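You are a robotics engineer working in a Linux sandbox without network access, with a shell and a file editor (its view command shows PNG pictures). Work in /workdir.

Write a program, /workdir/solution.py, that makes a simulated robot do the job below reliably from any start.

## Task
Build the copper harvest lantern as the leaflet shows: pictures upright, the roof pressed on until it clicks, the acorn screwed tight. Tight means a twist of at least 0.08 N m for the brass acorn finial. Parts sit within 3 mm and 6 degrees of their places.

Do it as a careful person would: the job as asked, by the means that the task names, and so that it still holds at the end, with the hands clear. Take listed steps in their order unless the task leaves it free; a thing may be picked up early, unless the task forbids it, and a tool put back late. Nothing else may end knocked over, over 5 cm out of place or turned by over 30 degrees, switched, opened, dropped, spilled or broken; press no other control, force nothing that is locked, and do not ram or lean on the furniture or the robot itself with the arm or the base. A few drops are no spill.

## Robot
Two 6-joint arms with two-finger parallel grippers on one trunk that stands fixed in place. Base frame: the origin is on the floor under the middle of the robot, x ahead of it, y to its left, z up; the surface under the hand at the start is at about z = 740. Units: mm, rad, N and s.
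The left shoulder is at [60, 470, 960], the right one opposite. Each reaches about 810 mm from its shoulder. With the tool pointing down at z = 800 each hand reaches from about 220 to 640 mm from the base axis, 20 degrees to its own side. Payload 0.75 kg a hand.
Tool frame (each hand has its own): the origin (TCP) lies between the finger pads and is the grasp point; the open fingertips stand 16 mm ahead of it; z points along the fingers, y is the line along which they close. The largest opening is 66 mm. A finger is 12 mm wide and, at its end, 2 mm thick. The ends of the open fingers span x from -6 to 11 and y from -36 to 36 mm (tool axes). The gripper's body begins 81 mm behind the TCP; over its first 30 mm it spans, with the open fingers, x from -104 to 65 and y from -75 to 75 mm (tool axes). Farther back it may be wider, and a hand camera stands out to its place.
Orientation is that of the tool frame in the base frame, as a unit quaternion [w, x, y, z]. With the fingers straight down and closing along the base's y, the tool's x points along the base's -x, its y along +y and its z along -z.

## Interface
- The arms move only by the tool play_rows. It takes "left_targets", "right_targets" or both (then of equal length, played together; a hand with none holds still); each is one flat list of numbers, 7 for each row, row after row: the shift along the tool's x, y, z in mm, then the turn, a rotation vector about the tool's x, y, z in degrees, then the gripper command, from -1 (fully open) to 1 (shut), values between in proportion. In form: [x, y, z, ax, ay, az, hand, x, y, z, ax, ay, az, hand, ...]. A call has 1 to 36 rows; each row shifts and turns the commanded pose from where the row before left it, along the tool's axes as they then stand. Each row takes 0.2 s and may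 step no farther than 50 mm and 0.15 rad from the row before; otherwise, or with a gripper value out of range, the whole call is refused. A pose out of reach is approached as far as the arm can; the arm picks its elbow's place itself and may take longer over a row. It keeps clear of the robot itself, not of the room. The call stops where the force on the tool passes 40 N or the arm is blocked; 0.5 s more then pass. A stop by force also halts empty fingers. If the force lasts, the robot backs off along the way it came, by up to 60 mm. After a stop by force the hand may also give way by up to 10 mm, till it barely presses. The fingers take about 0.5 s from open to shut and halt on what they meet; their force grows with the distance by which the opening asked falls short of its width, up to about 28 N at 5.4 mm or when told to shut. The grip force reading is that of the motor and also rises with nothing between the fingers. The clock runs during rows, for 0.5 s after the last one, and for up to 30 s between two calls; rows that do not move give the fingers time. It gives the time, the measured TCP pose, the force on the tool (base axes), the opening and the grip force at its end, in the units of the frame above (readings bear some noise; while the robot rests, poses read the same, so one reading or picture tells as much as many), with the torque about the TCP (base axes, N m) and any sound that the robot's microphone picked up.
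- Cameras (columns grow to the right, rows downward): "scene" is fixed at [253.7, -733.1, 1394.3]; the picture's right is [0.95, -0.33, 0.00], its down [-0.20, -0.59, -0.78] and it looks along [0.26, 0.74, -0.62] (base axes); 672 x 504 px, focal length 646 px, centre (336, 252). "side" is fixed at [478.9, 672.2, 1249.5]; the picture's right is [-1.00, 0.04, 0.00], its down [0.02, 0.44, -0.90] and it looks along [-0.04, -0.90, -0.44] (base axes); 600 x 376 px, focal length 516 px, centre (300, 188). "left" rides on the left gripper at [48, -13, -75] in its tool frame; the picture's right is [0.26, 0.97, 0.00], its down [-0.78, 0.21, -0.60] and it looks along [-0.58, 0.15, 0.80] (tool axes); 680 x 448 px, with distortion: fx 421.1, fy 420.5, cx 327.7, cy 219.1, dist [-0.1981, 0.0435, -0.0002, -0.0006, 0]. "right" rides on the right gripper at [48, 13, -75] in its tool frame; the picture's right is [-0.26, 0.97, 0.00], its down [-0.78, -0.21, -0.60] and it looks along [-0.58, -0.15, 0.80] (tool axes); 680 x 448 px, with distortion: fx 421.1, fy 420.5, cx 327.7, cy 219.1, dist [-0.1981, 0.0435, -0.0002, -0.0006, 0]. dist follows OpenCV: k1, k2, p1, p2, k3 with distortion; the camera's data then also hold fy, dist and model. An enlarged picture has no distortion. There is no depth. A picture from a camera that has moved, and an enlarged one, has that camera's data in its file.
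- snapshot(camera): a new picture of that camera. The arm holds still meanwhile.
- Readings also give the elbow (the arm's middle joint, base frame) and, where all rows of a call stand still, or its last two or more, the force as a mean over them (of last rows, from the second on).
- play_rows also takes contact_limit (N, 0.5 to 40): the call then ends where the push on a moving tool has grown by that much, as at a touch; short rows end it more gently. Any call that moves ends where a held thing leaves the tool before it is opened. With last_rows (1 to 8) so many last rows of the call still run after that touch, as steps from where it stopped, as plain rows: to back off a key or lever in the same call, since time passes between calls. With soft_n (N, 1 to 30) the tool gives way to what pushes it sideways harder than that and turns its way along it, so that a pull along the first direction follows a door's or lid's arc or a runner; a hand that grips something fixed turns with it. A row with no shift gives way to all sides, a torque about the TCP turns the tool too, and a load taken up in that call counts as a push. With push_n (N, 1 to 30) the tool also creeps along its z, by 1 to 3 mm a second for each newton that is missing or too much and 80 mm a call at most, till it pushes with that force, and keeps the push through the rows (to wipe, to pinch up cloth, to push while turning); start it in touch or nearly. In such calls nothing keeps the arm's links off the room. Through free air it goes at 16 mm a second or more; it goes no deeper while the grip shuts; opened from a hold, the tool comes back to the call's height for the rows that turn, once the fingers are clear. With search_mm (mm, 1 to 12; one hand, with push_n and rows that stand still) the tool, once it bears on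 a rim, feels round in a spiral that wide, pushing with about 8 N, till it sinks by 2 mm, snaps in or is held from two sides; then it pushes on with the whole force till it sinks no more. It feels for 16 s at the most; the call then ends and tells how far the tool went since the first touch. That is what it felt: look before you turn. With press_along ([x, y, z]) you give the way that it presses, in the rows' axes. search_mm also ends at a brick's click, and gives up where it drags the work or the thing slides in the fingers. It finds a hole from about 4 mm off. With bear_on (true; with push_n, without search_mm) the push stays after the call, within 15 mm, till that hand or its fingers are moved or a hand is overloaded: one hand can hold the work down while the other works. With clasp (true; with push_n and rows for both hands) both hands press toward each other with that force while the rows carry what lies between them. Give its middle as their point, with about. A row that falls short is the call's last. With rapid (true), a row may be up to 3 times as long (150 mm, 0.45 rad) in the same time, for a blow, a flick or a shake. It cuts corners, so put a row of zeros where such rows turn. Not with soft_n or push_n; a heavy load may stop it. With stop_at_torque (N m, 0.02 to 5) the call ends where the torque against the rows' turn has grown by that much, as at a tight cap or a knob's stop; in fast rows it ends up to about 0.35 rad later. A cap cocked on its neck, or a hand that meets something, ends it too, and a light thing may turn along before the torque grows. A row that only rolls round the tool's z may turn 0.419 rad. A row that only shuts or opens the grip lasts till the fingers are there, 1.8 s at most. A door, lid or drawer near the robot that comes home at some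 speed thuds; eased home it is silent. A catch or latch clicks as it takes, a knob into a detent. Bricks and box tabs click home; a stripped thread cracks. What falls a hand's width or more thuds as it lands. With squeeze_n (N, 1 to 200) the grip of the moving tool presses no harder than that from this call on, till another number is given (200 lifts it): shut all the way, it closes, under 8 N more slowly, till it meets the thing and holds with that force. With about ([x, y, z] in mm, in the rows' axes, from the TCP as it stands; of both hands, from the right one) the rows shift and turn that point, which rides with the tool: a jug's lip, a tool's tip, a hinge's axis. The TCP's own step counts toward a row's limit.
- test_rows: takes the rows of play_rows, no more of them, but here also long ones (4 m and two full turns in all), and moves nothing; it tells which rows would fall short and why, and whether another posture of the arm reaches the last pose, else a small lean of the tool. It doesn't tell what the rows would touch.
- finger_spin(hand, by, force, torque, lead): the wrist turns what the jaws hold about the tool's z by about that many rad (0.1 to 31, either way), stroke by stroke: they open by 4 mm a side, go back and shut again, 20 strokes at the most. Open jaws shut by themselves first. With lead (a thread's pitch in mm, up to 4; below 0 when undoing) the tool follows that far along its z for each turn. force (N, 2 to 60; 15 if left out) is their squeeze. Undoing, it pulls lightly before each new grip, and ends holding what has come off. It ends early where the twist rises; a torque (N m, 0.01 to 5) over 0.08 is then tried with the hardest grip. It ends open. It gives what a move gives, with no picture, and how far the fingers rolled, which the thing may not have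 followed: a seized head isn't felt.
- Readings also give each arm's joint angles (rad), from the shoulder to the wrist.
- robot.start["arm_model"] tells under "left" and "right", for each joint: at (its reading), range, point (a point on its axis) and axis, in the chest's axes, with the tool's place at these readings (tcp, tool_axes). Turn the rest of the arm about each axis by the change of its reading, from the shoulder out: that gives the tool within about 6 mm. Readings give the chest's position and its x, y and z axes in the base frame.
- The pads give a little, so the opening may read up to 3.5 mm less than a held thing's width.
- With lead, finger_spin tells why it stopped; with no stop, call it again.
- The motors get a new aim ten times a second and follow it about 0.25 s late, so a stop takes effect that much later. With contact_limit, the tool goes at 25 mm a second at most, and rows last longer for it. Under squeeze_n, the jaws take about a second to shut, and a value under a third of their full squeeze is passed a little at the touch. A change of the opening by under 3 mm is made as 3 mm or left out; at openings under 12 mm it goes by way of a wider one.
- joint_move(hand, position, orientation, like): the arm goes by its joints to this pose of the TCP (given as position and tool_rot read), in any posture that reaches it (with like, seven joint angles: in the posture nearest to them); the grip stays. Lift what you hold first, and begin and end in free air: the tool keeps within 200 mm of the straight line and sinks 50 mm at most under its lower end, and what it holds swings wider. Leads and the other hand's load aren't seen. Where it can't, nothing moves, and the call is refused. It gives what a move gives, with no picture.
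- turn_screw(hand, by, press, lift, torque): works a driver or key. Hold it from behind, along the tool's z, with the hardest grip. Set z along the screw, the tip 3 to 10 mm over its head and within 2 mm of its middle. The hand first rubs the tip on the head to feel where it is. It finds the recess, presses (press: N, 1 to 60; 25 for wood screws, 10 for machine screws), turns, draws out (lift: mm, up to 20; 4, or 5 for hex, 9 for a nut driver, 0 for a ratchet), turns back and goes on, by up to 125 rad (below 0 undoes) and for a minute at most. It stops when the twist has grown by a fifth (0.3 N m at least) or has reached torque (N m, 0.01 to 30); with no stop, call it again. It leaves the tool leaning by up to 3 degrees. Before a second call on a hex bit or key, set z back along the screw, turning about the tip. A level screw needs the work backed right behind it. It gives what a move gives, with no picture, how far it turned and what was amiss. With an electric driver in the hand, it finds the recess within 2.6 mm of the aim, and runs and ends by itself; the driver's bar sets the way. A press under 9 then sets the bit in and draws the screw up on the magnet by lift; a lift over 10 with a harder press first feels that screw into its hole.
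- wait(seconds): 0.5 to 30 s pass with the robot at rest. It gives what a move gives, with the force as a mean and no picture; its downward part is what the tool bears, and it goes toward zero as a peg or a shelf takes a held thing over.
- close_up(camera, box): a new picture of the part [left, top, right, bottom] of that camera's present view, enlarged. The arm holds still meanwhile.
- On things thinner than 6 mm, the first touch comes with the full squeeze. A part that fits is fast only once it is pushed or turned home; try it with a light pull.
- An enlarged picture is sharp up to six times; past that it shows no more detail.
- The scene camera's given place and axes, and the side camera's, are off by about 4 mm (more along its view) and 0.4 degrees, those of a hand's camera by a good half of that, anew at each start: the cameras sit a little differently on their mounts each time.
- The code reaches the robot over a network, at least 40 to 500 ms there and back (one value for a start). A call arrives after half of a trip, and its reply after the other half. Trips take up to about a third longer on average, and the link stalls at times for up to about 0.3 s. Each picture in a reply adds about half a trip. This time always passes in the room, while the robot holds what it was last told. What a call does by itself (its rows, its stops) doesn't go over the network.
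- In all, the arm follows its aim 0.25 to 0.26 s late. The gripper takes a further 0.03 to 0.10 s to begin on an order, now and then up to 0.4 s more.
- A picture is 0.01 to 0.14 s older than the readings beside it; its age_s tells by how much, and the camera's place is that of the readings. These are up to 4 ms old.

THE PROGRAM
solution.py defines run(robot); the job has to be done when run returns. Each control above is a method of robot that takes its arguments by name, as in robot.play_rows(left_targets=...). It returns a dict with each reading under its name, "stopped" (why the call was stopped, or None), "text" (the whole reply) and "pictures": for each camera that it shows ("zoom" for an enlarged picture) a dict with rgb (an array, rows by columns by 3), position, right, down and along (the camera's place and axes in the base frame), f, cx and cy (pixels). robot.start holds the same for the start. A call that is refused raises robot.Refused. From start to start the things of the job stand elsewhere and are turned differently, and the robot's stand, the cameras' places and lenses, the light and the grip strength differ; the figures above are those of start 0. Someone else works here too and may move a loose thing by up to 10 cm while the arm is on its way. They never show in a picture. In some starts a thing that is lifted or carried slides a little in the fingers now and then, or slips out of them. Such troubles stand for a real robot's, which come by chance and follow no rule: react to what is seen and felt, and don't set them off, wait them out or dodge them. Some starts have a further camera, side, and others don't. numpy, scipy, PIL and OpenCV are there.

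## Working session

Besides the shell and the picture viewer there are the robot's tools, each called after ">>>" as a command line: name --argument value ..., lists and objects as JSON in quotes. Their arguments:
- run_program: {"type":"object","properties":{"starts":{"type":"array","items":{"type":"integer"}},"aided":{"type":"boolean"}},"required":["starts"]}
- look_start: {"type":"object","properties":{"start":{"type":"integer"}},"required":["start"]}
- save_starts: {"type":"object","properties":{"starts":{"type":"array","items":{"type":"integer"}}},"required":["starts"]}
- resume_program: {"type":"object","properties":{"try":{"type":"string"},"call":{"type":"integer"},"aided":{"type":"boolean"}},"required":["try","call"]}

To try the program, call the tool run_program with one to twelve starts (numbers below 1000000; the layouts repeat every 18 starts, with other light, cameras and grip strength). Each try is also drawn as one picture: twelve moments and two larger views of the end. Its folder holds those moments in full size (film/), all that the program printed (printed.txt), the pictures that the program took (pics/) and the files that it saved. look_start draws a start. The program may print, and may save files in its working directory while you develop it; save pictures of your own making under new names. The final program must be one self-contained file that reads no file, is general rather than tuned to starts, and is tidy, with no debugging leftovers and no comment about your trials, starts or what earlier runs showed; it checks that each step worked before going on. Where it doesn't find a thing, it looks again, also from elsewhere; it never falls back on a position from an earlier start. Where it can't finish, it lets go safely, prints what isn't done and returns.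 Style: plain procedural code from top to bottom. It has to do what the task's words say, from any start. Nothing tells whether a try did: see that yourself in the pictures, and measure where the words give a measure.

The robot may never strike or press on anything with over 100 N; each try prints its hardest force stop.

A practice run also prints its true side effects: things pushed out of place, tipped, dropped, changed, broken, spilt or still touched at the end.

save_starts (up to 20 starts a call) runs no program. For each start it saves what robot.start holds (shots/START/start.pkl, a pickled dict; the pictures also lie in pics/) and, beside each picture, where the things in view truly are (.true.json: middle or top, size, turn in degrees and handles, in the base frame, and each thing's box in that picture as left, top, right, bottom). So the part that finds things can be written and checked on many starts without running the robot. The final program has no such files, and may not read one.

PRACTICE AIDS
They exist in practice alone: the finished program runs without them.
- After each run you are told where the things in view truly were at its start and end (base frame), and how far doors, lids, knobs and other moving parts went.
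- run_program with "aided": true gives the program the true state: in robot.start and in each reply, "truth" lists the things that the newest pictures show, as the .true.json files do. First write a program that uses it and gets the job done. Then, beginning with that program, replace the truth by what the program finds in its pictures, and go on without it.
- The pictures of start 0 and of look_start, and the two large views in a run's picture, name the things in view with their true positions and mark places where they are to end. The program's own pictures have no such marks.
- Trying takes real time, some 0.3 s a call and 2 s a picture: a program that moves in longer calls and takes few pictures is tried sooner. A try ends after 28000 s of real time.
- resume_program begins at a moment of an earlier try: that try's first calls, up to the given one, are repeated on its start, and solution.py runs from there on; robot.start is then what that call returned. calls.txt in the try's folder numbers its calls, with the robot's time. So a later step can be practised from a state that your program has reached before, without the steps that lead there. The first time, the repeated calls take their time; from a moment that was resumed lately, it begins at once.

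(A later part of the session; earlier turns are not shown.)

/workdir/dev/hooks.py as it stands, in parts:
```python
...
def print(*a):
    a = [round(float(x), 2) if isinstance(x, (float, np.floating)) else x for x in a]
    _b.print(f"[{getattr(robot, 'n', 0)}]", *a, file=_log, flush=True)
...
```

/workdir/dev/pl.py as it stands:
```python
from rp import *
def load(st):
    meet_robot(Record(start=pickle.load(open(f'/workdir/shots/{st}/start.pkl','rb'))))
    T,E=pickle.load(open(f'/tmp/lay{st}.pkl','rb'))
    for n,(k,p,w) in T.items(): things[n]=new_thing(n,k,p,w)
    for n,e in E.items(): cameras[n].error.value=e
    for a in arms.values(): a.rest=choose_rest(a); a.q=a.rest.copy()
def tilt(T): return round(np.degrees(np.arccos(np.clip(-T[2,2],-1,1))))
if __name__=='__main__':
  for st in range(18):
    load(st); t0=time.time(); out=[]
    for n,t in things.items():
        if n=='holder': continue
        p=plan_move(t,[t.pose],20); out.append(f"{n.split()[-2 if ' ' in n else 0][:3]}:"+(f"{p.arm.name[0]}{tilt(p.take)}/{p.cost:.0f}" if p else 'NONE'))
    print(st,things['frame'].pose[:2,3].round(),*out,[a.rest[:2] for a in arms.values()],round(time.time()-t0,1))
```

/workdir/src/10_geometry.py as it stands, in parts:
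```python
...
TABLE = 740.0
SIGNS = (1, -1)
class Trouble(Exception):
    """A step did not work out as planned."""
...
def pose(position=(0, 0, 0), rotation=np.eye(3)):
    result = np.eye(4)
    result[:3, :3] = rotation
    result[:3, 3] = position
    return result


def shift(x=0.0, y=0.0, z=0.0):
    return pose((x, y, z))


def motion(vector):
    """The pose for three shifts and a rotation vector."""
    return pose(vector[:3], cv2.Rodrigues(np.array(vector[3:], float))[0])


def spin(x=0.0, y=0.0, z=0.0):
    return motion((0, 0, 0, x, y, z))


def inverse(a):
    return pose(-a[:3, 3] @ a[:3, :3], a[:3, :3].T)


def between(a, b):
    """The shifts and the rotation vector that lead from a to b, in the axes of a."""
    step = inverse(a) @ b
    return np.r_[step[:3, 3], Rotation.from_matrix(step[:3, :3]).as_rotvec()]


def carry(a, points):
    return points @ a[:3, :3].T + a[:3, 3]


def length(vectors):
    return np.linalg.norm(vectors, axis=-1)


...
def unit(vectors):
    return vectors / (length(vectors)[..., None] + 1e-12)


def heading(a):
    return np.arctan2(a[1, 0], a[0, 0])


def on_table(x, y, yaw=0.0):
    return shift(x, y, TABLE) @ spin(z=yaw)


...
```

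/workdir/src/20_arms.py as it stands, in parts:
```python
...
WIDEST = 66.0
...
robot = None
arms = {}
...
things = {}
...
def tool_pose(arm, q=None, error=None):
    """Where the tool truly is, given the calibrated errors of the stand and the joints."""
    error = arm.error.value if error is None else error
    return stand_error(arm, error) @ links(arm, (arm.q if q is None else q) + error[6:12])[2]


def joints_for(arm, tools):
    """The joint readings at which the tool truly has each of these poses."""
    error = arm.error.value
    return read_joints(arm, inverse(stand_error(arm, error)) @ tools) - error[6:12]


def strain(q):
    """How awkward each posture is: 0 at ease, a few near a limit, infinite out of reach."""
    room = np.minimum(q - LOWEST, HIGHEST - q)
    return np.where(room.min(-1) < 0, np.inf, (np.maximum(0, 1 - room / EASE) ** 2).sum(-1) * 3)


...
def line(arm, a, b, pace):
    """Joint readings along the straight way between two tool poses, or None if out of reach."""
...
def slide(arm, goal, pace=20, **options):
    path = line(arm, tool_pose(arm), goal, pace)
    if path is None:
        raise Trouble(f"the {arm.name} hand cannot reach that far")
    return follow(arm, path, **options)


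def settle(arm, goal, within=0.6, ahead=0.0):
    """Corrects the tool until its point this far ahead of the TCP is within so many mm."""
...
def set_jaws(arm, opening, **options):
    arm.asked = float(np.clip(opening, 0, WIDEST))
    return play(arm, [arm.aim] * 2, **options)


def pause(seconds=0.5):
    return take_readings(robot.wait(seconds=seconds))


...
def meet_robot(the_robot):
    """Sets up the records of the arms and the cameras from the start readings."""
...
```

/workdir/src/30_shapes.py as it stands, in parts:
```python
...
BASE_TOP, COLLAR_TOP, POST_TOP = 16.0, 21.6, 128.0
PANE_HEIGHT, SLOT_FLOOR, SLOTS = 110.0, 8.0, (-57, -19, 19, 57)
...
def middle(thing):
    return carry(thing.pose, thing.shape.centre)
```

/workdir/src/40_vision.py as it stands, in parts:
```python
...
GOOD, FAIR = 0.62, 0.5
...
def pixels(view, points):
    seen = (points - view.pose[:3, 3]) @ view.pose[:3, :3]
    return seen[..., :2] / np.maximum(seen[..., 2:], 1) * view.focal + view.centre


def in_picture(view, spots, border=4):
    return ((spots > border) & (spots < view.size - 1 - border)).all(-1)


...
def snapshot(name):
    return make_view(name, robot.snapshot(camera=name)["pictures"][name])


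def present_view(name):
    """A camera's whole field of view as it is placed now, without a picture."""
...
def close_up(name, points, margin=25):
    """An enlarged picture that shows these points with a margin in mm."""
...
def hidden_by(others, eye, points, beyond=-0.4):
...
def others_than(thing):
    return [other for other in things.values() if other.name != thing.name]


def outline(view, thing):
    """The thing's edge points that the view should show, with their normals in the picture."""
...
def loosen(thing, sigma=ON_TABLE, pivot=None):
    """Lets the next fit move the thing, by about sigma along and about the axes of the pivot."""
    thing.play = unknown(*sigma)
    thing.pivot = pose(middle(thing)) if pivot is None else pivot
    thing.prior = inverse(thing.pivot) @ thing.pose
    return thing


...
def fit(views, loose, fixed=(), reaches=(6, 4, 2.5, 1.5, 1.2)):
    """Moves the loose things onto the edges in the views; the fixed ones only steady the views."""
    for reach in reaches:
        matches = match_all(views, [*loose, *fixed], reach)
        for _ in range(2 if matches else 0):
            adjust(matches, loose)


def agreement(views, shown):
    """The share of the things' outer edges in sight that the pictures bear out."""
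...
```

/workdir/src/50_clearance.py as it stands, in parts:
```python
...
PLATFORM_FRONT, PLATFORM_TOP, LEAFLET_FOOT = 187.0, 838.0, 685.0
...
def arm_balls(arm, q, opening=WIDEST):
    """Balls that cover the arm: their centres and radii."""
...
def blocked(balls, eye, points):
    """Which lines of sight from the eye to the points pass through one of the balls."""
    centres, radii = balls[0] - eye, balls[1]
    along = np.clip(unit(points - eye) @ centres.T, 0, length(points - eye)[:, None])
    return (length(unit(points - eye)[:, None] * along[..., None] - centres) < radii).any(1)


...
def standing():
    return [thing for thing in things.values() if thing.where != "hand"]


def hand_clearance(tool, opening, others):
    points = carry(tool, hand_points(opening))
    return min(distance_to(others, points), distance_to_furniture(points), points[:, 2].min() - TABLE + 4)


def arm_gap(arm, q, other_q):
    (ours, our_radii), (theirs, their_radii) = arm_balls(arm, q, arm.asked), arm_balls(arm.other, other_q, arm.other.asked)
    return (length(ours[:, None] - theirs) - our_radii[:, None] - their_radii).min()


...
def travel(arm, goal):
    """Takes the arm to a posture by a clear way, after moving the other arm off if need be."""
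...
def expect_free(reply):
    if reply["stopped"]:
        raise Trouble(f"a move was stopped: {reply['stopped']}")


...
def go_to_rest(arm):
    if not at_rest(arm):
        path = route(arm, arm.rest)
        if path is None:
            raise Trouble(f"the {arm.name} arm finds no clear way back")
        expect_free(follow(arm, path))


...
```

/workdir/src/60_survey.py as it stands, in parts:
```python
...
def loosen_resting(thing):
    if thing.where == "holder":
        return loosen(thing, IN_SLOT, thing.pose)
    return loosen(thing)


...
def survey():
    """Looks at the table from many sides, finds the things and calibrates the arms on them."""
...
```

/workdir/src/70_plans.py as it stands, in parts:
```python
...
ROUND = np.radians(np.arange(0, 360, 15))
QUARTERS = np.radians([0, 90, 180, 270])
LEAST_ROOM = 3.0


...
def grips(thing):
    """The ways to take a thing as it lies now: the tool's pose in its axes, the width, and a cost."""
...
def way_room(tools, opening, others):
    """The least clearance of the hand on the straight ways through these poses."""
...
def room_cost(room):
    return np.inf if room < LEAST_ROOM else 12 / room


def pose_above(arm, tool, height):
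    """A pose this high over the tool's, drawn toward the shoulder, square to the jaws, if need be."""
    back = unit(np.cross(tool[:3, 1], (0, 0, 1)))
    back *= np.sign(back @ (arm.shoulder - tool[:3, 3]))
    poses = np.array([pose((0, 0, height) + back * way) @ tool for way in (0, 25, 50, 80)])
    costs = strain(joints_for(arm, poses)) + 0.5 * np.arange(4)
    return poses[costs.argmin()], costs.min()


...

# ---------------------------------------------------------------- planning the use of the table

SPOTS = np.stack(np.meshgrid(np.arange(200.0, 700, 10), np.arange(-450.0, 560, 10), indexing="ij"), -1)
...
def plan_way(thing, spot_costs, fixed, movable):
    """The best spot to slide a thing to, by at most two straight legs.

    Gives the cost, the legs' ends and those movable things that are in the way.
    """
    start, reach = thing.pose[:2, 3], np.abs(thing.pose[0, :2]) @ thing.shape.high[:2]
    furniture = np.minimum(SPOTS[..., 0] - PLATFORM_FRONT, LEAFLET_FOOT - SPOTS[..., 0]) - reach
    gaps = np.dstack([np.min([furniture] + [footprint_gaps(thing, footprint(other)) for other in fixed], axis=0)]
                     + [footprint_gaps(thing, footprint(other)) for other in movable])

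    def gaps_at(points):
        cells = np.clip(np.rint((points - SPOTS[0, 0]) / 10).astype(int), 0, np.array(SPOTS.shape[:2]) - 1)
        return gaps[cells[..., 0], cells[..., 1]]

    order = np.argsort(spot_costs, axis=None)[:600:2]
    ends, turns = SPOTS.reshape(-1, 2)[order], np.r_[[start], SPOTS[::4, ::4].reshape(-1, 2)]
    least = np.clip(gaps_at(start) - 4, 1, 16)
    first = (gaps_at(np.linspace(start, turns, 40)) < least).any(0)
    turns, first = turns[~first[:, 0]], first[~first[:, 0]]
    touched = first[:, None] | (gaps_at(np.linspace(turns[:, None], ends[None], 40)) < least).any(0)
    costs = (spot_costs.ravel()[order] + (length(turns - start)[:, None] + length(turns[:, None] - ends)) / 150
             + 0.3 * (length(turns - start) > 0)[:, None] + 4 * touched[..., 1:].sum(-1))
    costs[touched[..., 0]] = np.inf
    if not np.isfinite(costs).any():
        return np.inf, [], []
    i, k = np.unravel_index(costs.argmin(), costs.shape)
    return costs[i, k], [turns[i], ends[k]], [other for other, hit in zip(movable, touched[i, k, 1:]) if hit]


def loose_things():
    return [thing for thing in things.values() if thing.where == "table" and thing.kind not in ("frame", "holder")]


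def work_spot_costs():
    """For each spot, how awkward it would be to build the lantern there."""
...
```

```bash
cd /workdir; cat dev/rp.py dev/hooks.py dev/build.py dev/mont.py
```

```text
"""offline replay helpers"""
import os; os.environ["OMP_NUM_THREADS"]=os.environ["OPENBLAS_NUM_THREADS"]="1"
import glob,pickle,sys,time,json
for f in sorted(glob.glob('/workdir/src/[0-9]*.py')): exec(compile(open(f).read(),f,'exec'))
cv2.setNumThreads(1)
np.set_printoptions(precision=2,suppress=True,linewidth=200)
from mont import montage
from kin import truth
class End(Exception): pass
def run_dir(d): return d if '/' in d else sorted(glob.glob(f'/workdir/runs/{d}*'))[0]
def load_pic(f): return {**json.load(open(f[:-3]+'json')),'rgb':cv2.imread(f)[...,::-1].copy()}
def load_tape(d):
    d=run_dir(d); f=open(d+'/tape.pkl','rb'); out=[]
    while True:
        try: out.append(pickle.load(f))
        except Exception: break
    files=sorted(glob.glob(d+'/pics/*.png'),key=lambda f:int(os.path.basename(f).split('_')[0]))
    for _,_,reply in out:
        for k,p in reply.get('pictures',{}).items():
            f=next((f for f in files if k in os.path.basename(f)),None)
            if f: files.remove(f)
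            p['file']=f
    return out
def decode(reply):
    if 'pictures' in reply: reply={**reply,'pictures':{k:{**p,'rgb':cv2.imread(p['file'])[...,::-1].copy()} for k,p in reply['pictures'].items()}}
    return reply
def old_survey(st):
    d=f'/workdir/runs/01{2+(st>8)}_start{st}'
    meet_robot(Record(start=pickle.load(open(f'/workdir/shots/{st}/start.pkl','rb'))))
    fs=[f for f in sorted(glob.glob(d+'/pics/*.png')) if '/000_' not in f]
    vs=[make_view(f.split('_')[-1][:-4],load_pic(f)) for f in fs]
    return [v for v in vs if v.camera.name not in arms],[v for v in vs if v.camera.name in arms]
class Replay:
    replay=True
    class Refused(Exception): pass
    def __init__(s,d,stop=None): s.t=load_tape(d); s.n=0; s.start=decode(s.t[0][2]); s.stop=stop
    def __getattr__(s,name):
        def call(**kw):
            s.n+=1
            if s.n>=len(s.t) or s.n==s.stop: raise End('end of tape')
            nm,k,reply=s.t[s.n]
            if nm!=name: raise End(f'call {s.n}: tape has {nm}, asked {name}')
            if 'refused' in reply: raise s.Refused(reply['refused'])
            return decode(reply)
        return call
def draw(view,shown=None,scale=1):
    im=cv2.resize((view.rgb-12).clip(0,255).astype(np.uint8),None,fx=scale,fy=scale,interpolation=cv2.INTER_CUBIC)
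    for t in (things.values() if shown is None else shown):
        o=outline(view,t)
        for u,k in zip(pixels(view,carry(t.pose,o.points)),o.outer): cv2.circle(im,tuple(np.round(((u+.5)*scale-.5)*8).astype(int)),5,(0,255,0) if k else (0,255,255),-1,cv2.LINE_AA,3)
    return im


# ---------------------------------------------------------------- development only
import pickle as _pickle, time as _time, traceback as _tb
class _Tape:
    def __init__(s, r): s.r = r; s.start = r.start; s.Refused = r.Refused; s.f = open('tape.pkl', 'wb'); s.n = 0; s.put('start', {}, r.start)
    def put(s, name, kw, reply):
        reply = dict(reply)
        if 'pictures' in reply:
            reply['pictures'] = {k: {**p, 'rgb': None} for k, p in reply['pictures'].items()}
        reply.pop('truth', None); _pickle.dump((name, {k: (len(v) if k.endswith('targets') else v) for k, v in kw.items()}, reply), s.f); s.f.flush()
    def __getattr__(s, name):
        def call(**kw):
            s.n += 1
            try: reply = getattr(s.r, name)(**kw)
            except s.Refused as e: s.put(name, kw, {'refused': str(e)}); raise
            s.put(name, kw, reply); return reply
        return call
_run = run
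import builtins as _b
_log = open('log.txt', 'a') if not os.environ.get('NOLOG') else None
def print(*a):
    a = [round(float(x), 2) if isinstance(x, (float, np.floating)) else x for x in a]
    _b.print(f"[{getattr(robot, 'n', 0)}]", *a, file=_log, flush=True)
def run(r):
    np.set_printoptions(precision=2, suppress=True, linewidth=200)
    cv2.setNumThreads(1); t = _time.process_time()
    try: _run(r if type(r).__name__ == 'Replay' else _Tape(r))
    except Exception as e: print(_tb.format_exc()); _b.print('CRASH', repr(e)[:150])
    print('cpu', round(_time.process_time() - t))
import glob,sys
parts=[open(f).read() for f in sorted(glob.glob('/workdir/src/[0-9]*.py'))]
s=''.join(parts)
if 'final' not in sys.argv:
    extra=[open('/workdir/dev/'+a+'.py').read() for a in sys.argv[1:]]
    s='import os; os.environ["OMP_NUM_THREADS"]=os.environ["OPENBLAS_NUM_THREADS"]="1"\n'+s+''.join(extra)+open('/workdir/dev/hooks.py').read()
open('/workdir/solution.py','w').write(s); print(len(s.splitlines()),'lines')
import sys,pickle,cv2,numpy as np,glob
def montage(ims,cols=3,w=None,out='/tmp/m.png',rgb=True):
    w=w or max(i.shape[1] for i in ims); ims=[cv2.resize(i,(w,int(round(i.shape[0]*w/i.shape[1]))),interpolation=cv2.INTER_AREA) if i.shape[1]!=w else i for i in ims]
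    h=max(i.shape[0] for i in ims); ims=[np.pad(i,((0,h-i.shape[0]),(0,0),(0,0))) for i in ims]
    while len(ims)%cols: ims.append(ims[0]*0)
    m=np.vstack([np.hstack(ims[i:i+cols]) for i in range(0,len(ims),cols)])
    cv2.imwrite(out,m[:,:,::-1] if rgb else m)
if __name__=='__main__':
    d=pickle.load(open(glob.glob(f'/workdir/runs/{sys.argv[1]}*/data.pkl')[0],'rb'))
    idx=eval(sys.argv[2]) if len(sys.argv)>2 else range(len(d['pics']))
    print([(i,p['cam'],p['tag']) for i,p in enumerate(d['pics'])] if len(sys.argv)<3 else len(d['pics']))
    montage([d['pics'][i]['rgb'] for i in idx],int(sys.argv[3]) if len(sys.argv)>3 else 3,int(sys.argv[4]) if len(sys.argv)>4 else None)
```

View /workdir/start0/pics/000_scene.png

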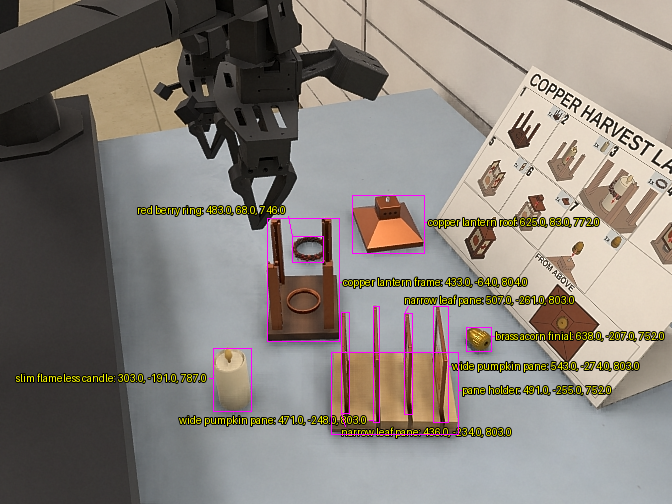

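```bash
cd /workdir/dev; python3 - <<'E'
from pl import *
for st in range(18):
    load(st)
    print(st, *[f"{n[:4]}({t.pose[0,3]:.0f},{t.pose[1,3]:.0f},{np.degrees(heading(t.pose)):.0f})" for n,t in things.items() if 'pane' not in n], [c for c in cameras])
E
```

```text
0 fram(427,-62,73) roof(620,86,82) hold(486,-253,-110) cand(297,-189,-3) ring(477,71,1) acor(638,-221,-74) ['scene', 'right', 'left', 'side']
1 fram(455,53,138) roof(534,406,18) hold(531,-110,-81) cand(273,95,2) ring(549,215,-1) acor(564,11,-139) ['scene', 'right', 'left', 'side']
2 fram(478,30,67) roof(488,266,151) hold(419,-137,-97) cand(335,216,3) ring(336,-17,-2) acor(584,-136,-67) ['scene', 'right', 'left', 'side']
3 fram(333,81,114) roof(560,109,105) hold(554,-290,-99) cand(548,-131,-3) ring(406,-144,2) acor(482,-33,35) ['scene', 'right', 'left', 'side']
4 fram(586,-122,34) roof(541,173,152) hold(526,-302,-74) cand(446,-117,6) ring(357,187,-2) acor(428,-10,-55) ['scene', 'right', 'left', 'side']
5 fram(403,39,48) roof(606,275,67) hold(394,-167,-115) cand(597,-102,2) ring(371,258,1) acor(586,51,40) ['scene', 'right', 'left', 'side']
6 fram(506,48,97) roof(364,67,82) hold(409,-196,-77) cand(571,-207,-6) ring(499,190,0) acor(444,-61,55) ['scene', 'right', 'left', 'side']
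7 fram(328,148,14) roof(552,263,63) hold(483,-70,-124) cand(590,437,3) ring(379,304,-0) acor(578,125,165) ['scene', 'right', 'left', 'side']
8 fram(638,337,30) roof(378,52,-4) hold(474,-148,-92) cand(636,-31,3) ring(450,207,-1) acor(352,239,-147) ['scene', 'right', 'left', 'side']
9 fram(357,43,162) roof(504,303,78) hold(581,-13,-105) cand(512,152,4) ring(306,229,2) acor(557,-171,24) ['scene', 'right', 'left', 'side']
10 fram(548,-1,103) roof(502,332,36) hold(426,-204,-75) cand(422,33,-1) ring(433,137,-1) acor(350,-50,111) ['scene', 'right', 'left', 'side']
11 fram(414,95,173) roof(613,301,101) hold(506,-109,-93) cand(437,198,-4) ring(551,73,-1) acor(314,165,55) ['scene', 'right', 'left', 'side']
12 fram(250,203,147) hold(391,12,-93) roof(368,449,-174) cand(456,230,-5) ring(601,303,-0) acor(611,62,-25) ['scene', 'right', 'left', 'side']
13 fram(562,39,167) roof(587,268,32) hold(417,-198,-79) cand(283,21,5) ring(430,228,-0) acor(390,78,-87) ['scene', 'right', 'left', 'side']
14 fram(308,-68,141) roof(508,96,38) hold(505,-206,-119) cand(627,309,-0) ring(486,298,1) acor(400,176,91) ['scene', 'right', 'left', 'side']
15 fram(585,140,117) roof(405,443,108) hold(502,-101,-58) cand(462,176,-0) ring(317,241,-1) acor(312,77,117) ['scene', 'right', 'left', 'side']
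16 fram(521,61,67) roof(352,206,19) hold(549,-160,-99) cand(282,-69,-2) ring(287,7,-2) acor(310,-123,64) ['scene', 'right', 'left', 'side']
17 fram(411,48,113) roof(596,282,141) hold(587,-139,-68) cand(583,-10,-1) ring(360,366,-1) acor(615,117,11) ['scene', 'right', 'left', 'side']
```

```bash
cd /workdir; python3 - <<'E'
import re
s=open('src/70_plans.py').read()
old=s[s.index("def pose_above("):s.index("# ---------------------------------------------------------------- planning the use")]
new='''def stand_off(arm, tool, step):
    """The tool's pose a step away, and its cost; it is drawn in, square to the jaws, if need be."""
    back = unit(np.cross(tool[:3, 1], (0, 0, 1)))
    back *= np.sign(back @ (arm.shoulder - tool[:3, 3]))
    poses = np.array([pose(step + back * way) @ tool for way in (0, 25, 50, 80)])
    costs = strain(joints_for(arm, poses)) + 0.5 * np.arange(4)
    return poses[costs.argmin()], costs.min()


def ways_to_take(thing, hands=None):
    """Each hand and grip in reach of a thing, with the tool's poses before it, at it and over it."""
    height = PANE_HEIGHT + 12 if thing.where == "holder" else 60
    for arm, grip in product(hands or arms.values(), grips(thing)):
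        take = thing.pose @ grip.pose
        cost = grip.cost + strain(joints_for(arm, np.array([take, shift(z=20) @ take]))).max()
        if np.isfinite(cost):
            (near, first), (above, second) = stand_off(arm, take, -APPROACH * take[:3, 2]), stand_off(arm, take, UP * height)
            if np.isfinite(first + second):
                yield Record(thing=thing, arm=arm, grip=grip, near=near, take=take, above=above, room=None,
                             cost=cost + max(first, second))


def plan_move(thing, goals, entry, costs=0.0, hands=None):
    """The best way to take a thing and bring it to one of these poses, coming down so far; or None."""
    goals, others, options = np.array(goals), others_than(thing), []
    for way in ways_to_take(thing, hands):
        puts = goals @ way.grip.pose
        totals = (way.cost + costs + strain(joints_for(way.arm, puts))
                  + strain(joints_for(way.arm, shift(z=entry) @ puts)) + 4 * (1 + puts[:, 2, 2]))
        options += [(totals[k], way, k) for k in np.argsort(totals)[:40] if totals[k] < np.inf and puts[k, 2, 2] < -0.4]
    best = Record(cost=np.inf)
    for cost, way, k in sorted(options, key=lambda option: option[0])[:1500]:
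        if cost + 2 * room_cost(20) > best.cost:
            break
        if way.room is None:
            way.room = way_room([way.near, way.take, shift(z=20) @ way.take, way.above], way.grip.opening, others)
        if cost + room_cost(way.room) < best.cost:
            put = goals[k] @ way.grip.pose
            room = way_room([put, shift(z=entry) @ put], min(WIDEST, way.grip.width + 8), others)
            cost += room_cost(way.room) + room_cost(room)
            if cost < best.cost:
                best = Record(**{**vars(way), "cost": cost}, goal=goals[k], choice=k, entry=entry)
    return best if np.isfinite(best.cost) else None


def plan_drag(handle, shifts, others):
    """The best way to take a thing and slide it along the table to each of these shifts; or None."""
    best = Record(cost=np.inf)
    for way in ways_to_take(handle):
        tools = [way.take] + [pose(step) @ way.take for step in shifts]
        leave, cost = stand_off(way.arm, tools[-1], -APPROACH * way.take[:3, 2])
        cost += way.cost + strain(joints_for(way.arm, np.array(tools))).max()
        if cost < best.cost and all(line(way.arm, a, b, 40) for a, b in zip(tools, tools[1:])):
            cost += room_cost(way_room([way.near, way.take], way.grip.opening, others_than(handle)))
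            cost += room_cost(way_room(tools + [leave], way.grip.opening, others))
            if cost < best.cost:
                best = Record(**{**vars(way), "cost": cost}, shifts=shifts, leave=leave)
    return best if np.isfinite(best.cost) else None


'''
s=s.replace(old,new)
s=s.replace("LEAST_ROOM = 3.0\n","LEAST_ROOM, APPROACH = 3.0, 70.0\nUP = np.array([0.0, 0.0, 1.0])\n")
s=s.replace("    furniture = np.minimum(SPOTS[..., 0] - PLATFORM_FRONT, LEAFLET_FOOT - SPOTS[..., 0]) - reach\n",
"    furniture = np.minimum(SPOTS[..., 0] - min(PLATFORM_FRONT + reach, start[0] - 12),\n                           max(LEAFLET_FOOT - reach, start[0] + 12) - SPOTS[..., 0])\n")
open('src/70_plans.py','w').write(s)
E
cd dev; python3 pl2.py
```

```text
0 stay inf cost 1.7 [[427.0, -62.0], [290.0, -30.0]] [] ('right', 0, np.float64(0.6)) 1.2
1 stay inf cost 2.7 [[455.0, 53.0], [290.0, -70.0]] [] ('left', 0, np.float64(0.6)) 0.9
2 stay inf cost 12.7 [[320.0, 30.0], [280.0, -30.0]] ['ring'] ('left', 10, np.float64(0.7)) 0.7
3 stay inf cost 1.6 [[333.0, 81.0], [280.0, -30.0]] [] ('left', 0, np.float64(0.6)) 1.4
4 stay inf cost 7.4 [[400.0, -130.0], [290.0, -60.0]] ['candle'] ('right', 10, np.float64(1.4)) 0.5
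5 stay inf cost 4.8 [[403.0, 39.0], [290.0, -10.0]] [] ('left', 0, np.float64(0.6)) 0.9
6 stay inf cost 9.6 [[360.0, 30.0], [280.0, -30.0]] ['roof'] ('left', 10, np.float64(0.9)) 0.9
7 stay inf cost 4.3 [[328.0, 148.0], [280.0, -30.0]] [] ('left', 0, np.float64(0.6)) 1.1
8 stay inf cost 11.6 [[560.0, 150.0], [280.0, -20.0]] ['roof'] ('left', 20, np.float64(0.9)) 1.1
9 stay inf cost 1.2 [[357.0, 43.0], [290.0, -30.0]] [] ('left', 0, np.float64(0.6)) 1.7
10 stay inf cost 13.2 [[548.0, -1.0], [280.0, -40.0]] ['candle', 'acorn'] ('right', 30, np.float64(1.6)) 0.8
11 stay inf cost 2.0 [[414.0, 95.0], [290.0, -40.0]] [] ('left', 0, np.float64(0.7)) 1.7
12 stay 6.2 cost 5.1 [[250.0, 203.0], [290.0, 220.0]] [] ('left', 0, np.float64(0.6)) 1.5
13 stay inf cost 10.3 [[440.0, -10.0], [280.0, -30.0]] ['candle'] ('left', 20, np.float64(1.2)) 0.7
14 stay 1.4 cost 0.8 [[308.0, -68.0], [290.0, -40.0]] [] ('left', 0, np.float64(0.6)) 1.8
15 stay inf cost 13.2 [[320.0, -10.0], [280.0, -100.0]] ['candle', 'acorn'] ('left', 20, np.float64(0.9)) 0.6
16 stay inf cost 11.6 [[520.0, 190.0], [330.0, -300.0]] [] None 0.4
17 stay inf cost 1.5 [[411.0, 48.0], [290.0, -30.0]] [] ('left', 0, np.float64(0.6)) 1.3
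```

View /tmp/m.png

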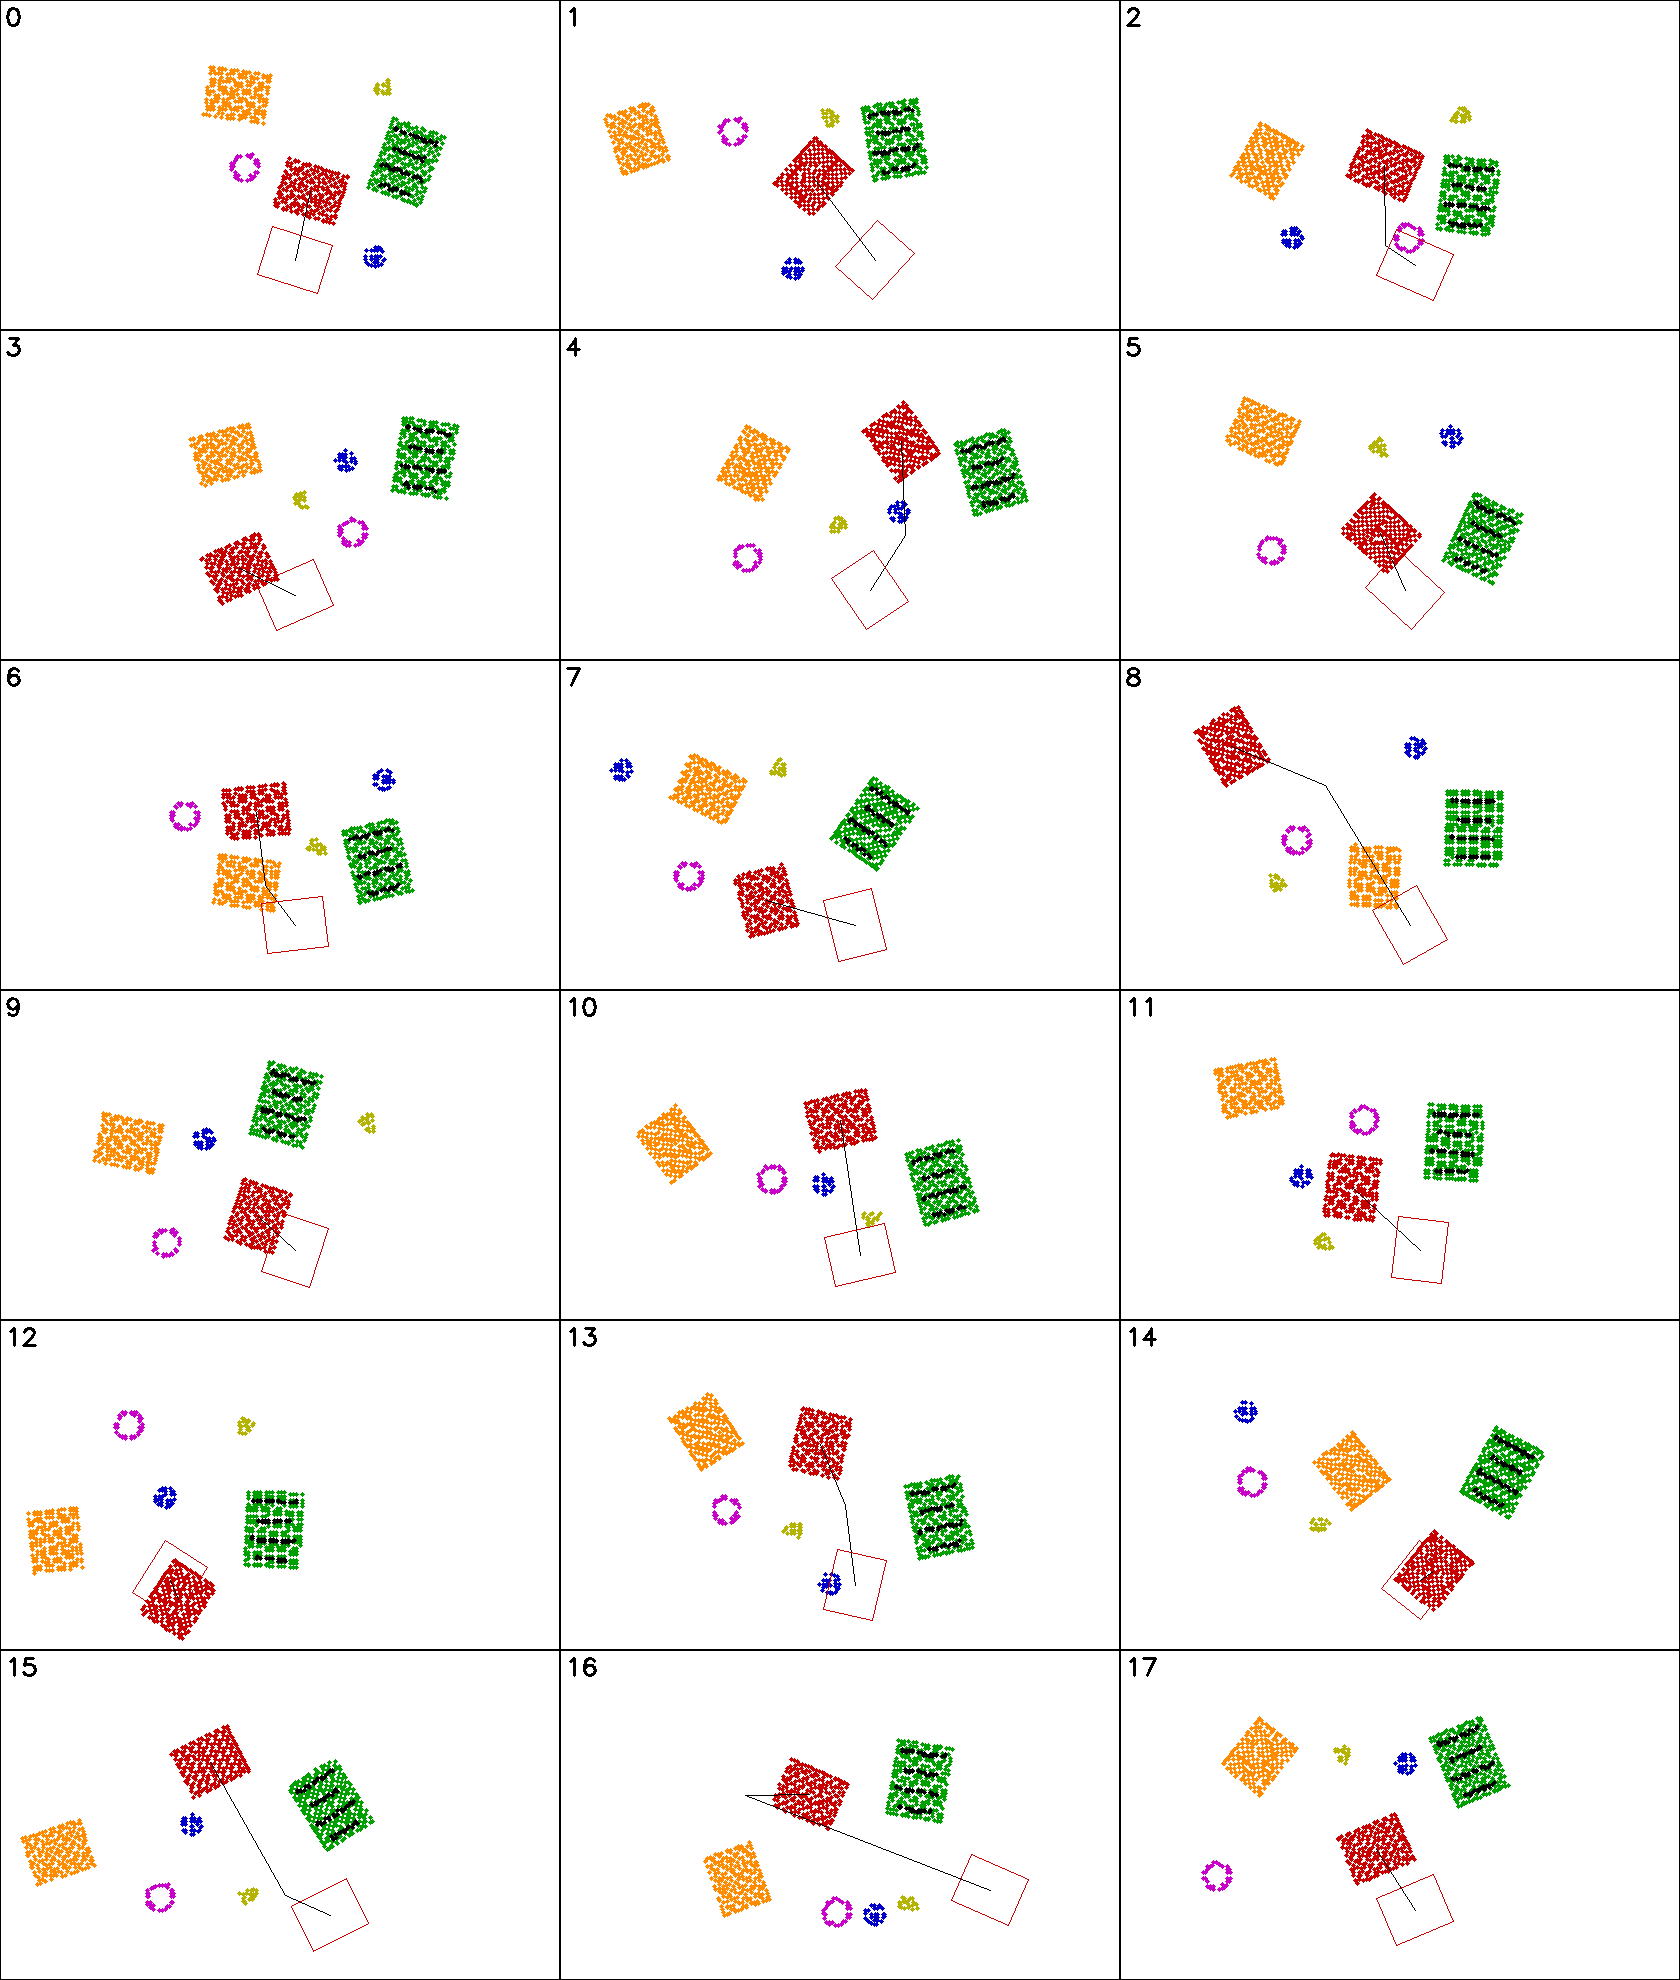

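```bash
cd /workdir; cat > src/75_tracking.py <<'E'
# ---------------------------------------------------------------- keeping track of the things

IN_HAND = ([2, 0.7, 2], [0.008, 0.04, 0.008])
COARSE, FINE = (8, 5, 3.5, 2.5, 1.5, 1.2), (2.5, 1.5, 1.2)


def riders(thing):
    """The things that move along with this one."""
    place = {"frame": "lantern", "holder": "holder"}.get(thing.kind)
    return [other for other in things.values() if other.where == place]


def place_at(thing, place):
    for rider in riders(thing):
        rider.pose = place @ inverse(thing.pose) @ rider.pose
    thing.pose = place


def refit(views, loose, reaches=COARSE):
    """Fits things to the views, each as far as the table, a slot or a hand leaves it free."""
    before, hands = [thing.pose for thing in loose], [arm for arm in arms.values() if arm.load is not None]
    for thing in loose:
        loosen_resting(thing)
    for arm in hands:
        loosen(arm.load, IN_HAND, tool_pose(arm))
    fit(views, loose, reaches=reaches)
    for thing, old, new in zip(loose, before, [thing.pose for thing in loose]):
        thing.pose = old
        place_at(thing, new)
    for arm in hands:
        arm.load.held = inverse(tool_pose(arm)) @ arm.load.pose


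def views_of(points, names):
    """Enlarged pictures of these points from those of the cameras that can see them."""
    views = []
    for name in names:
        view = present_view(name)
        seen = in_picture(view, pixels(view, points))
        for arm in arms.values():
            if arm.name != name:
                seen &= ~blocked(arm_balls(arm, arm.q, arm.opening), view.pose[:3, 3], points)
        if seen.mean() > 0.3:
            views.append(close_up(name, points))
    return views


def watch_postures(arm, points):
    """Postures from which the hand's camera has these points in view, the best first."""
    centre, tools, costs = points.mean(0), [], []
    for bearing, height, distance, roll in product(ROUND, np.radians([12, 25, 40]), (230, 290, 370, 470),
                                                   np.radians([0, 45, -45, 90, -90, 180])):
        camera = pose(centre) @ spin(z=bearing) @ spin(x=-np.pi / 2 - height) @ spin(z=np.pi + roll) @ shift(z=-distance)
        tools.append(camera @ inverse(arm.mount))
        costs.append(distance / 80 + abs(height - 0.4))
    postures = joints_for(arm, np.array(tools))
    costs = costs + strain(postures) + 0.3 * np.abs(postures - arm.q).max(1)
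    return [(costs[k], postures[k]) for k in np.argsort(costs) if costs[k] < np.inf]


def post_watch(arm, points, busy):
    """Places a hand to watch these points, clear of the other hand at its busy poses."""
    busy, best = joints_for(arm.other, np.array(busy)), (np.inf, arm.rest)
    balls = arm_balls(arm.other, busy[0], arm.other.opening)
    around = [thing for thing in standing() if length(middle(thing)[:2] - points.mean(0)[:2]) > 70]
    for cost, q in watch_postures(arm, points):
        if cost > best[0]:
            break
        tool = tool_pose(arm, q)
        eye = (tool @ arm.mount)[:3, 3]
        if min(arm_gap(arm, q, other_q) for other_q in busy) > 30 and hand_clearance(tool, WIDEST, things.values()) > 25:
            cost += 8 * (blocked(balls, eye, points) | hidden_by(around, eye, points)).mean()
            best = min(best, (cost, q), key=lambda choice: choice[0])
    if np.abs(best[1] - arm.q).max() > 0.1:
        travel(arm, best[1])


E
cat > src/80_handling.py <<'E'
# ---------------------------------------------------------------- taking, sliding and setting down

def make_way(arm, tools):
    """Sends the other arm to rest if it is in the way of these tool poses."""
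    if min(arm_gap(arm, q, arm.other.q) for q in joints_for(arm, np.array(tools))) < 25:
        go_to_rest(arm.other)


def look_at(arm, thing):
    view, before = snapshot(arm.name), thing.pose
    refit([view], [thing])
    print("   look", thing.name, between(before, thing.pose) * DEG, agreement([view], [thing]))
    if agreement([view], [thing]) < FAIR:
        thing.pose = before
        raise Trouble(f"the {thing.name} is not where it was")


def take_hold(plan):
    """Looks at the thing from close by and shuts the fingers on it."""
    arm, thing, grip = plan.arm, plan.thing, plan.grip
    make_way(arm, [plan.near, plan.take, plan.above])
    arm.asked = WIDEST
    travel(arm, joints_for(arm, plan.near))
    look_at(arm, thing)
    arm.asked, take = grip.opening, thing.pose @ grip.pose
    expect_free(slide(arm, take @ shift(z=-32)))
    settle(arm, take @ shift(z=-32), 1.2)
    expect_free(slide(arm, take, 8))
    settle(arm, take, 0.8)
    print("   take miss", between(take, tool_pose(arm)) * DEG)
    set_jaws(arm, 0)
    pause()
    print("   width", arm.opening, between(take, tool_pose(arm)) * DEG)
    if not max(1.0, grip.width - 6) < arm.opening < grip.width + 3:
        raise Trouble(f"the {thing.name} is not between the fingers")
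    miss = between(tool_pose(arm), take)
    thing.held = motion(miss * (1, 0, 1, 0, 1, 0)) @ inverse(grip.pose)
    thing.where, arm.load = "hand", thing


def pick_up(plan):
    take_hold(plan)
    arm, take = plan.arm, tool_pose(plan.arm)
    expect_free(slide(arm, shift(z=20) @ take, 7))
    expect_free(slide(arm, pose(take[:3, 3] - plan.take[:3, 3]) @ plan.above))


def holding(arm, place):
    """The tool's pose at which what it holds has this pose."""
    return place @ inverse(arm.load.held)


def let_go(arm, where, gap=12.0):
    thing, arm.load = arm.load, None
    thing.where = where
    set_jaws(arm, arm.opening + gap)
    pause()


def withdraw(arm, step):
    expect_free(slide(arm, pose(20 * unit(step)) @ tool_pose(arm), 8))
    expect_free(slide(arm, stand_off(arm, tool_pose(arm), step - 20 * unit(step))[0]))


def level(place):
    return on_table(*place[:2, 3], heading(place))


def drag_frame(plan):
    arm, frame = plan.arm, plan.thing
    make_way(arm, [pose(step) @ plan.take for step in plan.shifts] + [plan.leave])
    take_hold(plan)
    take = tool_pose(arm)
    for step in plan.shifts:
        expect_free(slide(arm, pose(step) @ take, 12, free=False))
    let_go(arm, "table", 16)
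    frame.pose = level(frame.pose)
    withdraw(arm, -APPROACH * take[:3, 2])
    look_at(arm, frame)


E
cat > src/90_job.py <<'E'
# ---------------------------------------------------------------- setting the parts in

DEG = np.array([1, 1, 1, 57.3, 57.3, 57.3])
GROOVE_X, GROOVE_Y, ROOF_SEAT = 48.1, 36.1, 122.0
SEATS = {"candle": Record(places=[shift(z=BASE_TOP) @ spin(z=yaw) for yaw in ROUND], gate=COLLAR_TOP - BASE_TOP, entry=126),
         "ring": Record(places=[shift(z=COLLAR_TOP) @ spin(z=yaw) for yaw in ROUND], gate=67, entry=120),
         "wide": Record(places=[shift(0, side * GROOVE_Y, BASE_TOP) @ spin(z=yaw) for side in SIGNS for yaw in QUARTERS[::2]],
                        gate=POST_TOP - BASE_TOP, entry=126),
         "narrow": Record(places=[shift(side * GROOVE_X, 0, BASE_TOP) @ spin(z=yaw) for side in SIGNS for yaw in QUARTERS[1::2]],
                          gate=POST_TOP - BASE_TOP, entry=126),
         "roof": Record(places=[shift(z=ROOF_SEAT) @ spin(z=yaw) for yaw in QUARTERS[::2]], gate=POST_TOP - ROOF_SEAT, entry=30)}


def free_seats(kind):
    frame = things["frame"]
    taken = [thing.pose[:3, 3] for thing in riders(frame) if thing.kind == kind]
    return [place for place in SEATS[kind].places if all(length((frame.pose @ place)[:3, 3] - spot) > 10 for spot in taken)]


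def mating_points(thing, place):
    """Points around the foot of a thing at this pose."""
    low, high = thing.shape.low, thing.shape.high
    return carry(place, np.array(list(product((low[0] - 8, high[0] + 8), (low[1] - 8, high[1] + 8), (-15, 35)))))


def measure_load(arm, reaches):
    """Measures, in close-ups from all sides, how the held part lies to the frame."""
    thing, frame = arm.load, things["frame"]
    views = views_of(mating_points(thing, thing.pose), cameras)
    a, b = thing.pose, frame.pose
    refit(views, [frame, thing], reaches)
    print("   measure", between(a, thing.pose) * DEG, between(b, frame.pose) * DEG,
          [(v.camera.name, round(float(agreement([v], [thing])), 2), round(float(agreement([v], [frame])), 2)) for v in views])
    KEEP(views)


def line_over(arm, seat, height):
    """Holds the part this high over its seat and corrects it until the pictures agree."""
    thing, frame = arm.load, things["frame"]
    for reaches in (COARSE, FINE, FINE, FINE):
        goal = holding(arm, shift(z=height) @ frame.pose @ seat)
        expect_free(slide(arm, goal, 12))
        settle(arm, goal, 0.4, thing.held[2, 3])
        measure_load(arm, reaches)
        miss = between(shift(z=height) @ frame.pose @ seat, thing.pose)
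        print("   over", miss * DEG)
        if length(miss[:2]) < 0.6 and (thing.shape.turns == 0 or abs(miss[5]) < 0.009) and length(miss[3:5]) < 0.02:
            break


def lower_to(arm, seat, height, pace):
    """Lowers the part toward this height over its seat; tells how high it then is."""
    place = things["frame"].pose @ seat
    reply = slide(arm, holding(arm, shift(z=height) @ place), pace, free=False)
    print("   lower", height, between(place, arm.load.pose) * DEG, arm.force, reply.get("sound"))
    expect_free(reply)
    return arm.load.pose[2, 3] - place[2, 3]


def set_in(thing):
    frame, spec, seats = things["frame"], SEATS[thing.kind], free_seats(thing.kind)
    plan = plan_move(thing, [frame.pose @ seat for seat in seats], spec.entry)
    if plan is None:
        raise Trouble(f"no hand can bring the {thing.name} to the frame")
    arm, seat = plan.arm, seats[plan.choice]
    print(thing.name, arm.name, "tilt", np.degrees(np.arccos(-plan.take[2, 2])), "cost", plan.cost)
    puts = [shift(z=height) @ plan.goal @ plan.grip.pose for height in (spec.gate, spec.entry, 0)]
    post_watch(arm.other, mating_points(thing, shift(z=spec.gate) @ plan.goal), puts + [plan.near, plan.take, plan.above])
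    pick_up(plan)
    travel(arm, joints_for(arm, holding(arm, shift(z=spec.entry) @ frame.pose @ seat)))
    for _ in range(4):
        line_over(arm, seat, spec.gate + 4)
        if lower_to(arm, seat, spec.gate - 8, 3) < spec.gate - 3.5:
            break
    else:
        raise Trouble(f"the {thing.name} does not go in")
    lower_to(arm, seat, -3, 8)
    measure_load(arm, FINE)
    print("   seated", between(frame.pose @ seat, thing.pose) * DEG)
    let_go(arm, "lantern")
    withdraw(arm, UP * (POST_TOP + 30 + TABLE - tool_pose(arm)[2, 3]).clip(40))


def bring_frame_near():
    frame = things["frame"]
    cost, way, blockers = plan_way(frame, work_spot_costs(), [things["holder"]], loose_things())
    plan = plan_drag(frame, [np.r_[end - frame.pose[:2, 3], 0] for end in way], others_than(frame))
    drag_frame(plan)


E
cat > dev/x_a.py <<'E'
def KEEP(views):
    ims=[]
    for v in views:
        im=(v.rgb-12).clip(0,255).astype(np.uint8).copy()
        for t in things.values():
            o=outline(v,t)
            for u,k in zip(pixels(v,carry(t.pose,o.points)),o.outer): cv2.circle(im,tuple(np.round(u*8).astype(int)),9,(0,255,0) if k else (0,255,255),-1,cv2.LINE_AA,3)
        s=min(480/im.shape[1],400/im.shape[0]); im=cv2.resize(im,None,fx=s,fy=s,interpolation=cv2.INTER_AREA)
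        ims.append(np.pad(im,((0,400-im.shape[0]),(0,480-im.shape[1]),(0,0))))
    if ims: cv2.imwrite(f"fit_{robot.n:03d}.jpg",np.hstack(ims)[...,::-1])
def run(r):
    meet_robot(r); survey()
    bring_frame_near()
    for name in ("candle","ring","first wide pane","second wide pane","first narrow pane","second narrow pane"):
        set_in(things[name])
    for a in arms.values(): go_to_rest(a)
E
python3 dev/build.py x_a
```

```text
1635 lines
```

>>> run_program --starts '[0]'

```text
start 0: the program ran to its end; ended at 524 s after 351 calls; force stops 0; side effects: none; picture: runs/016_start0/film.png
truly, at the start (base frame, mm): copper lantern frame middle [433.0, -64.0, 804.0], turned -108.0 degrees; slim flameless candle middle [303.0, -191.0, 787.0], turned 74.0 degrees; red berry ring middle [483.0, 68.0, 746.0], turned 41.0 degrees; wide pumpkin pane middle [543.0, -274.0, 803.0], turned -110.0 degrees; wide pumpkin pane middle [471.0, -248.0, 803.0], turned -110.0 degrees; narrow leaf pane middle [507.0, -261.0, 803.0], turned -110.0 degrees; narrow leaf pane middle [436.0, -234.0, 803.0], turned -110.0 degrees; copper lantern roof middle [625.0, 83.0, 772.0], turned -98.0 degrees; brass acorn finial middle [638.0, -207.0, 752.0], turned 47.0 degrees; pane holder middle [491.0, -255.0, 752.0], turned -110.0 degrees
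truly, at the end (base frame, mm): copper lantern frame middle [304.0, -37.0, 804.0], turned -109.0 degrees; slim flameless candle middle [304.0, -36.0, 803.0], turned -155.0 degrees; red berry ring middle [305.0, -38.0, 768.0], turned -67.0 degrees; wide pumpkin pane middle [271.0, -25.0, 811.0], turned 71.0 degrees; wide pumpkin pane middle [338.0, -48.0, 811.0], turned -109.0 degrees; narrow leaf pane middle [320.0, 8.0, 811.0], turned 161.0 degrees; narrow leaf pane middle [288.0, -82.0, 811.0], turned -19.0 degrees; copper lantern roof middle [625.0, 83.0, 772.0], turned -98.0 degrees; brass acorn finial middle [638.0, -207.0, 752.0], turned 47.0 degrees
```

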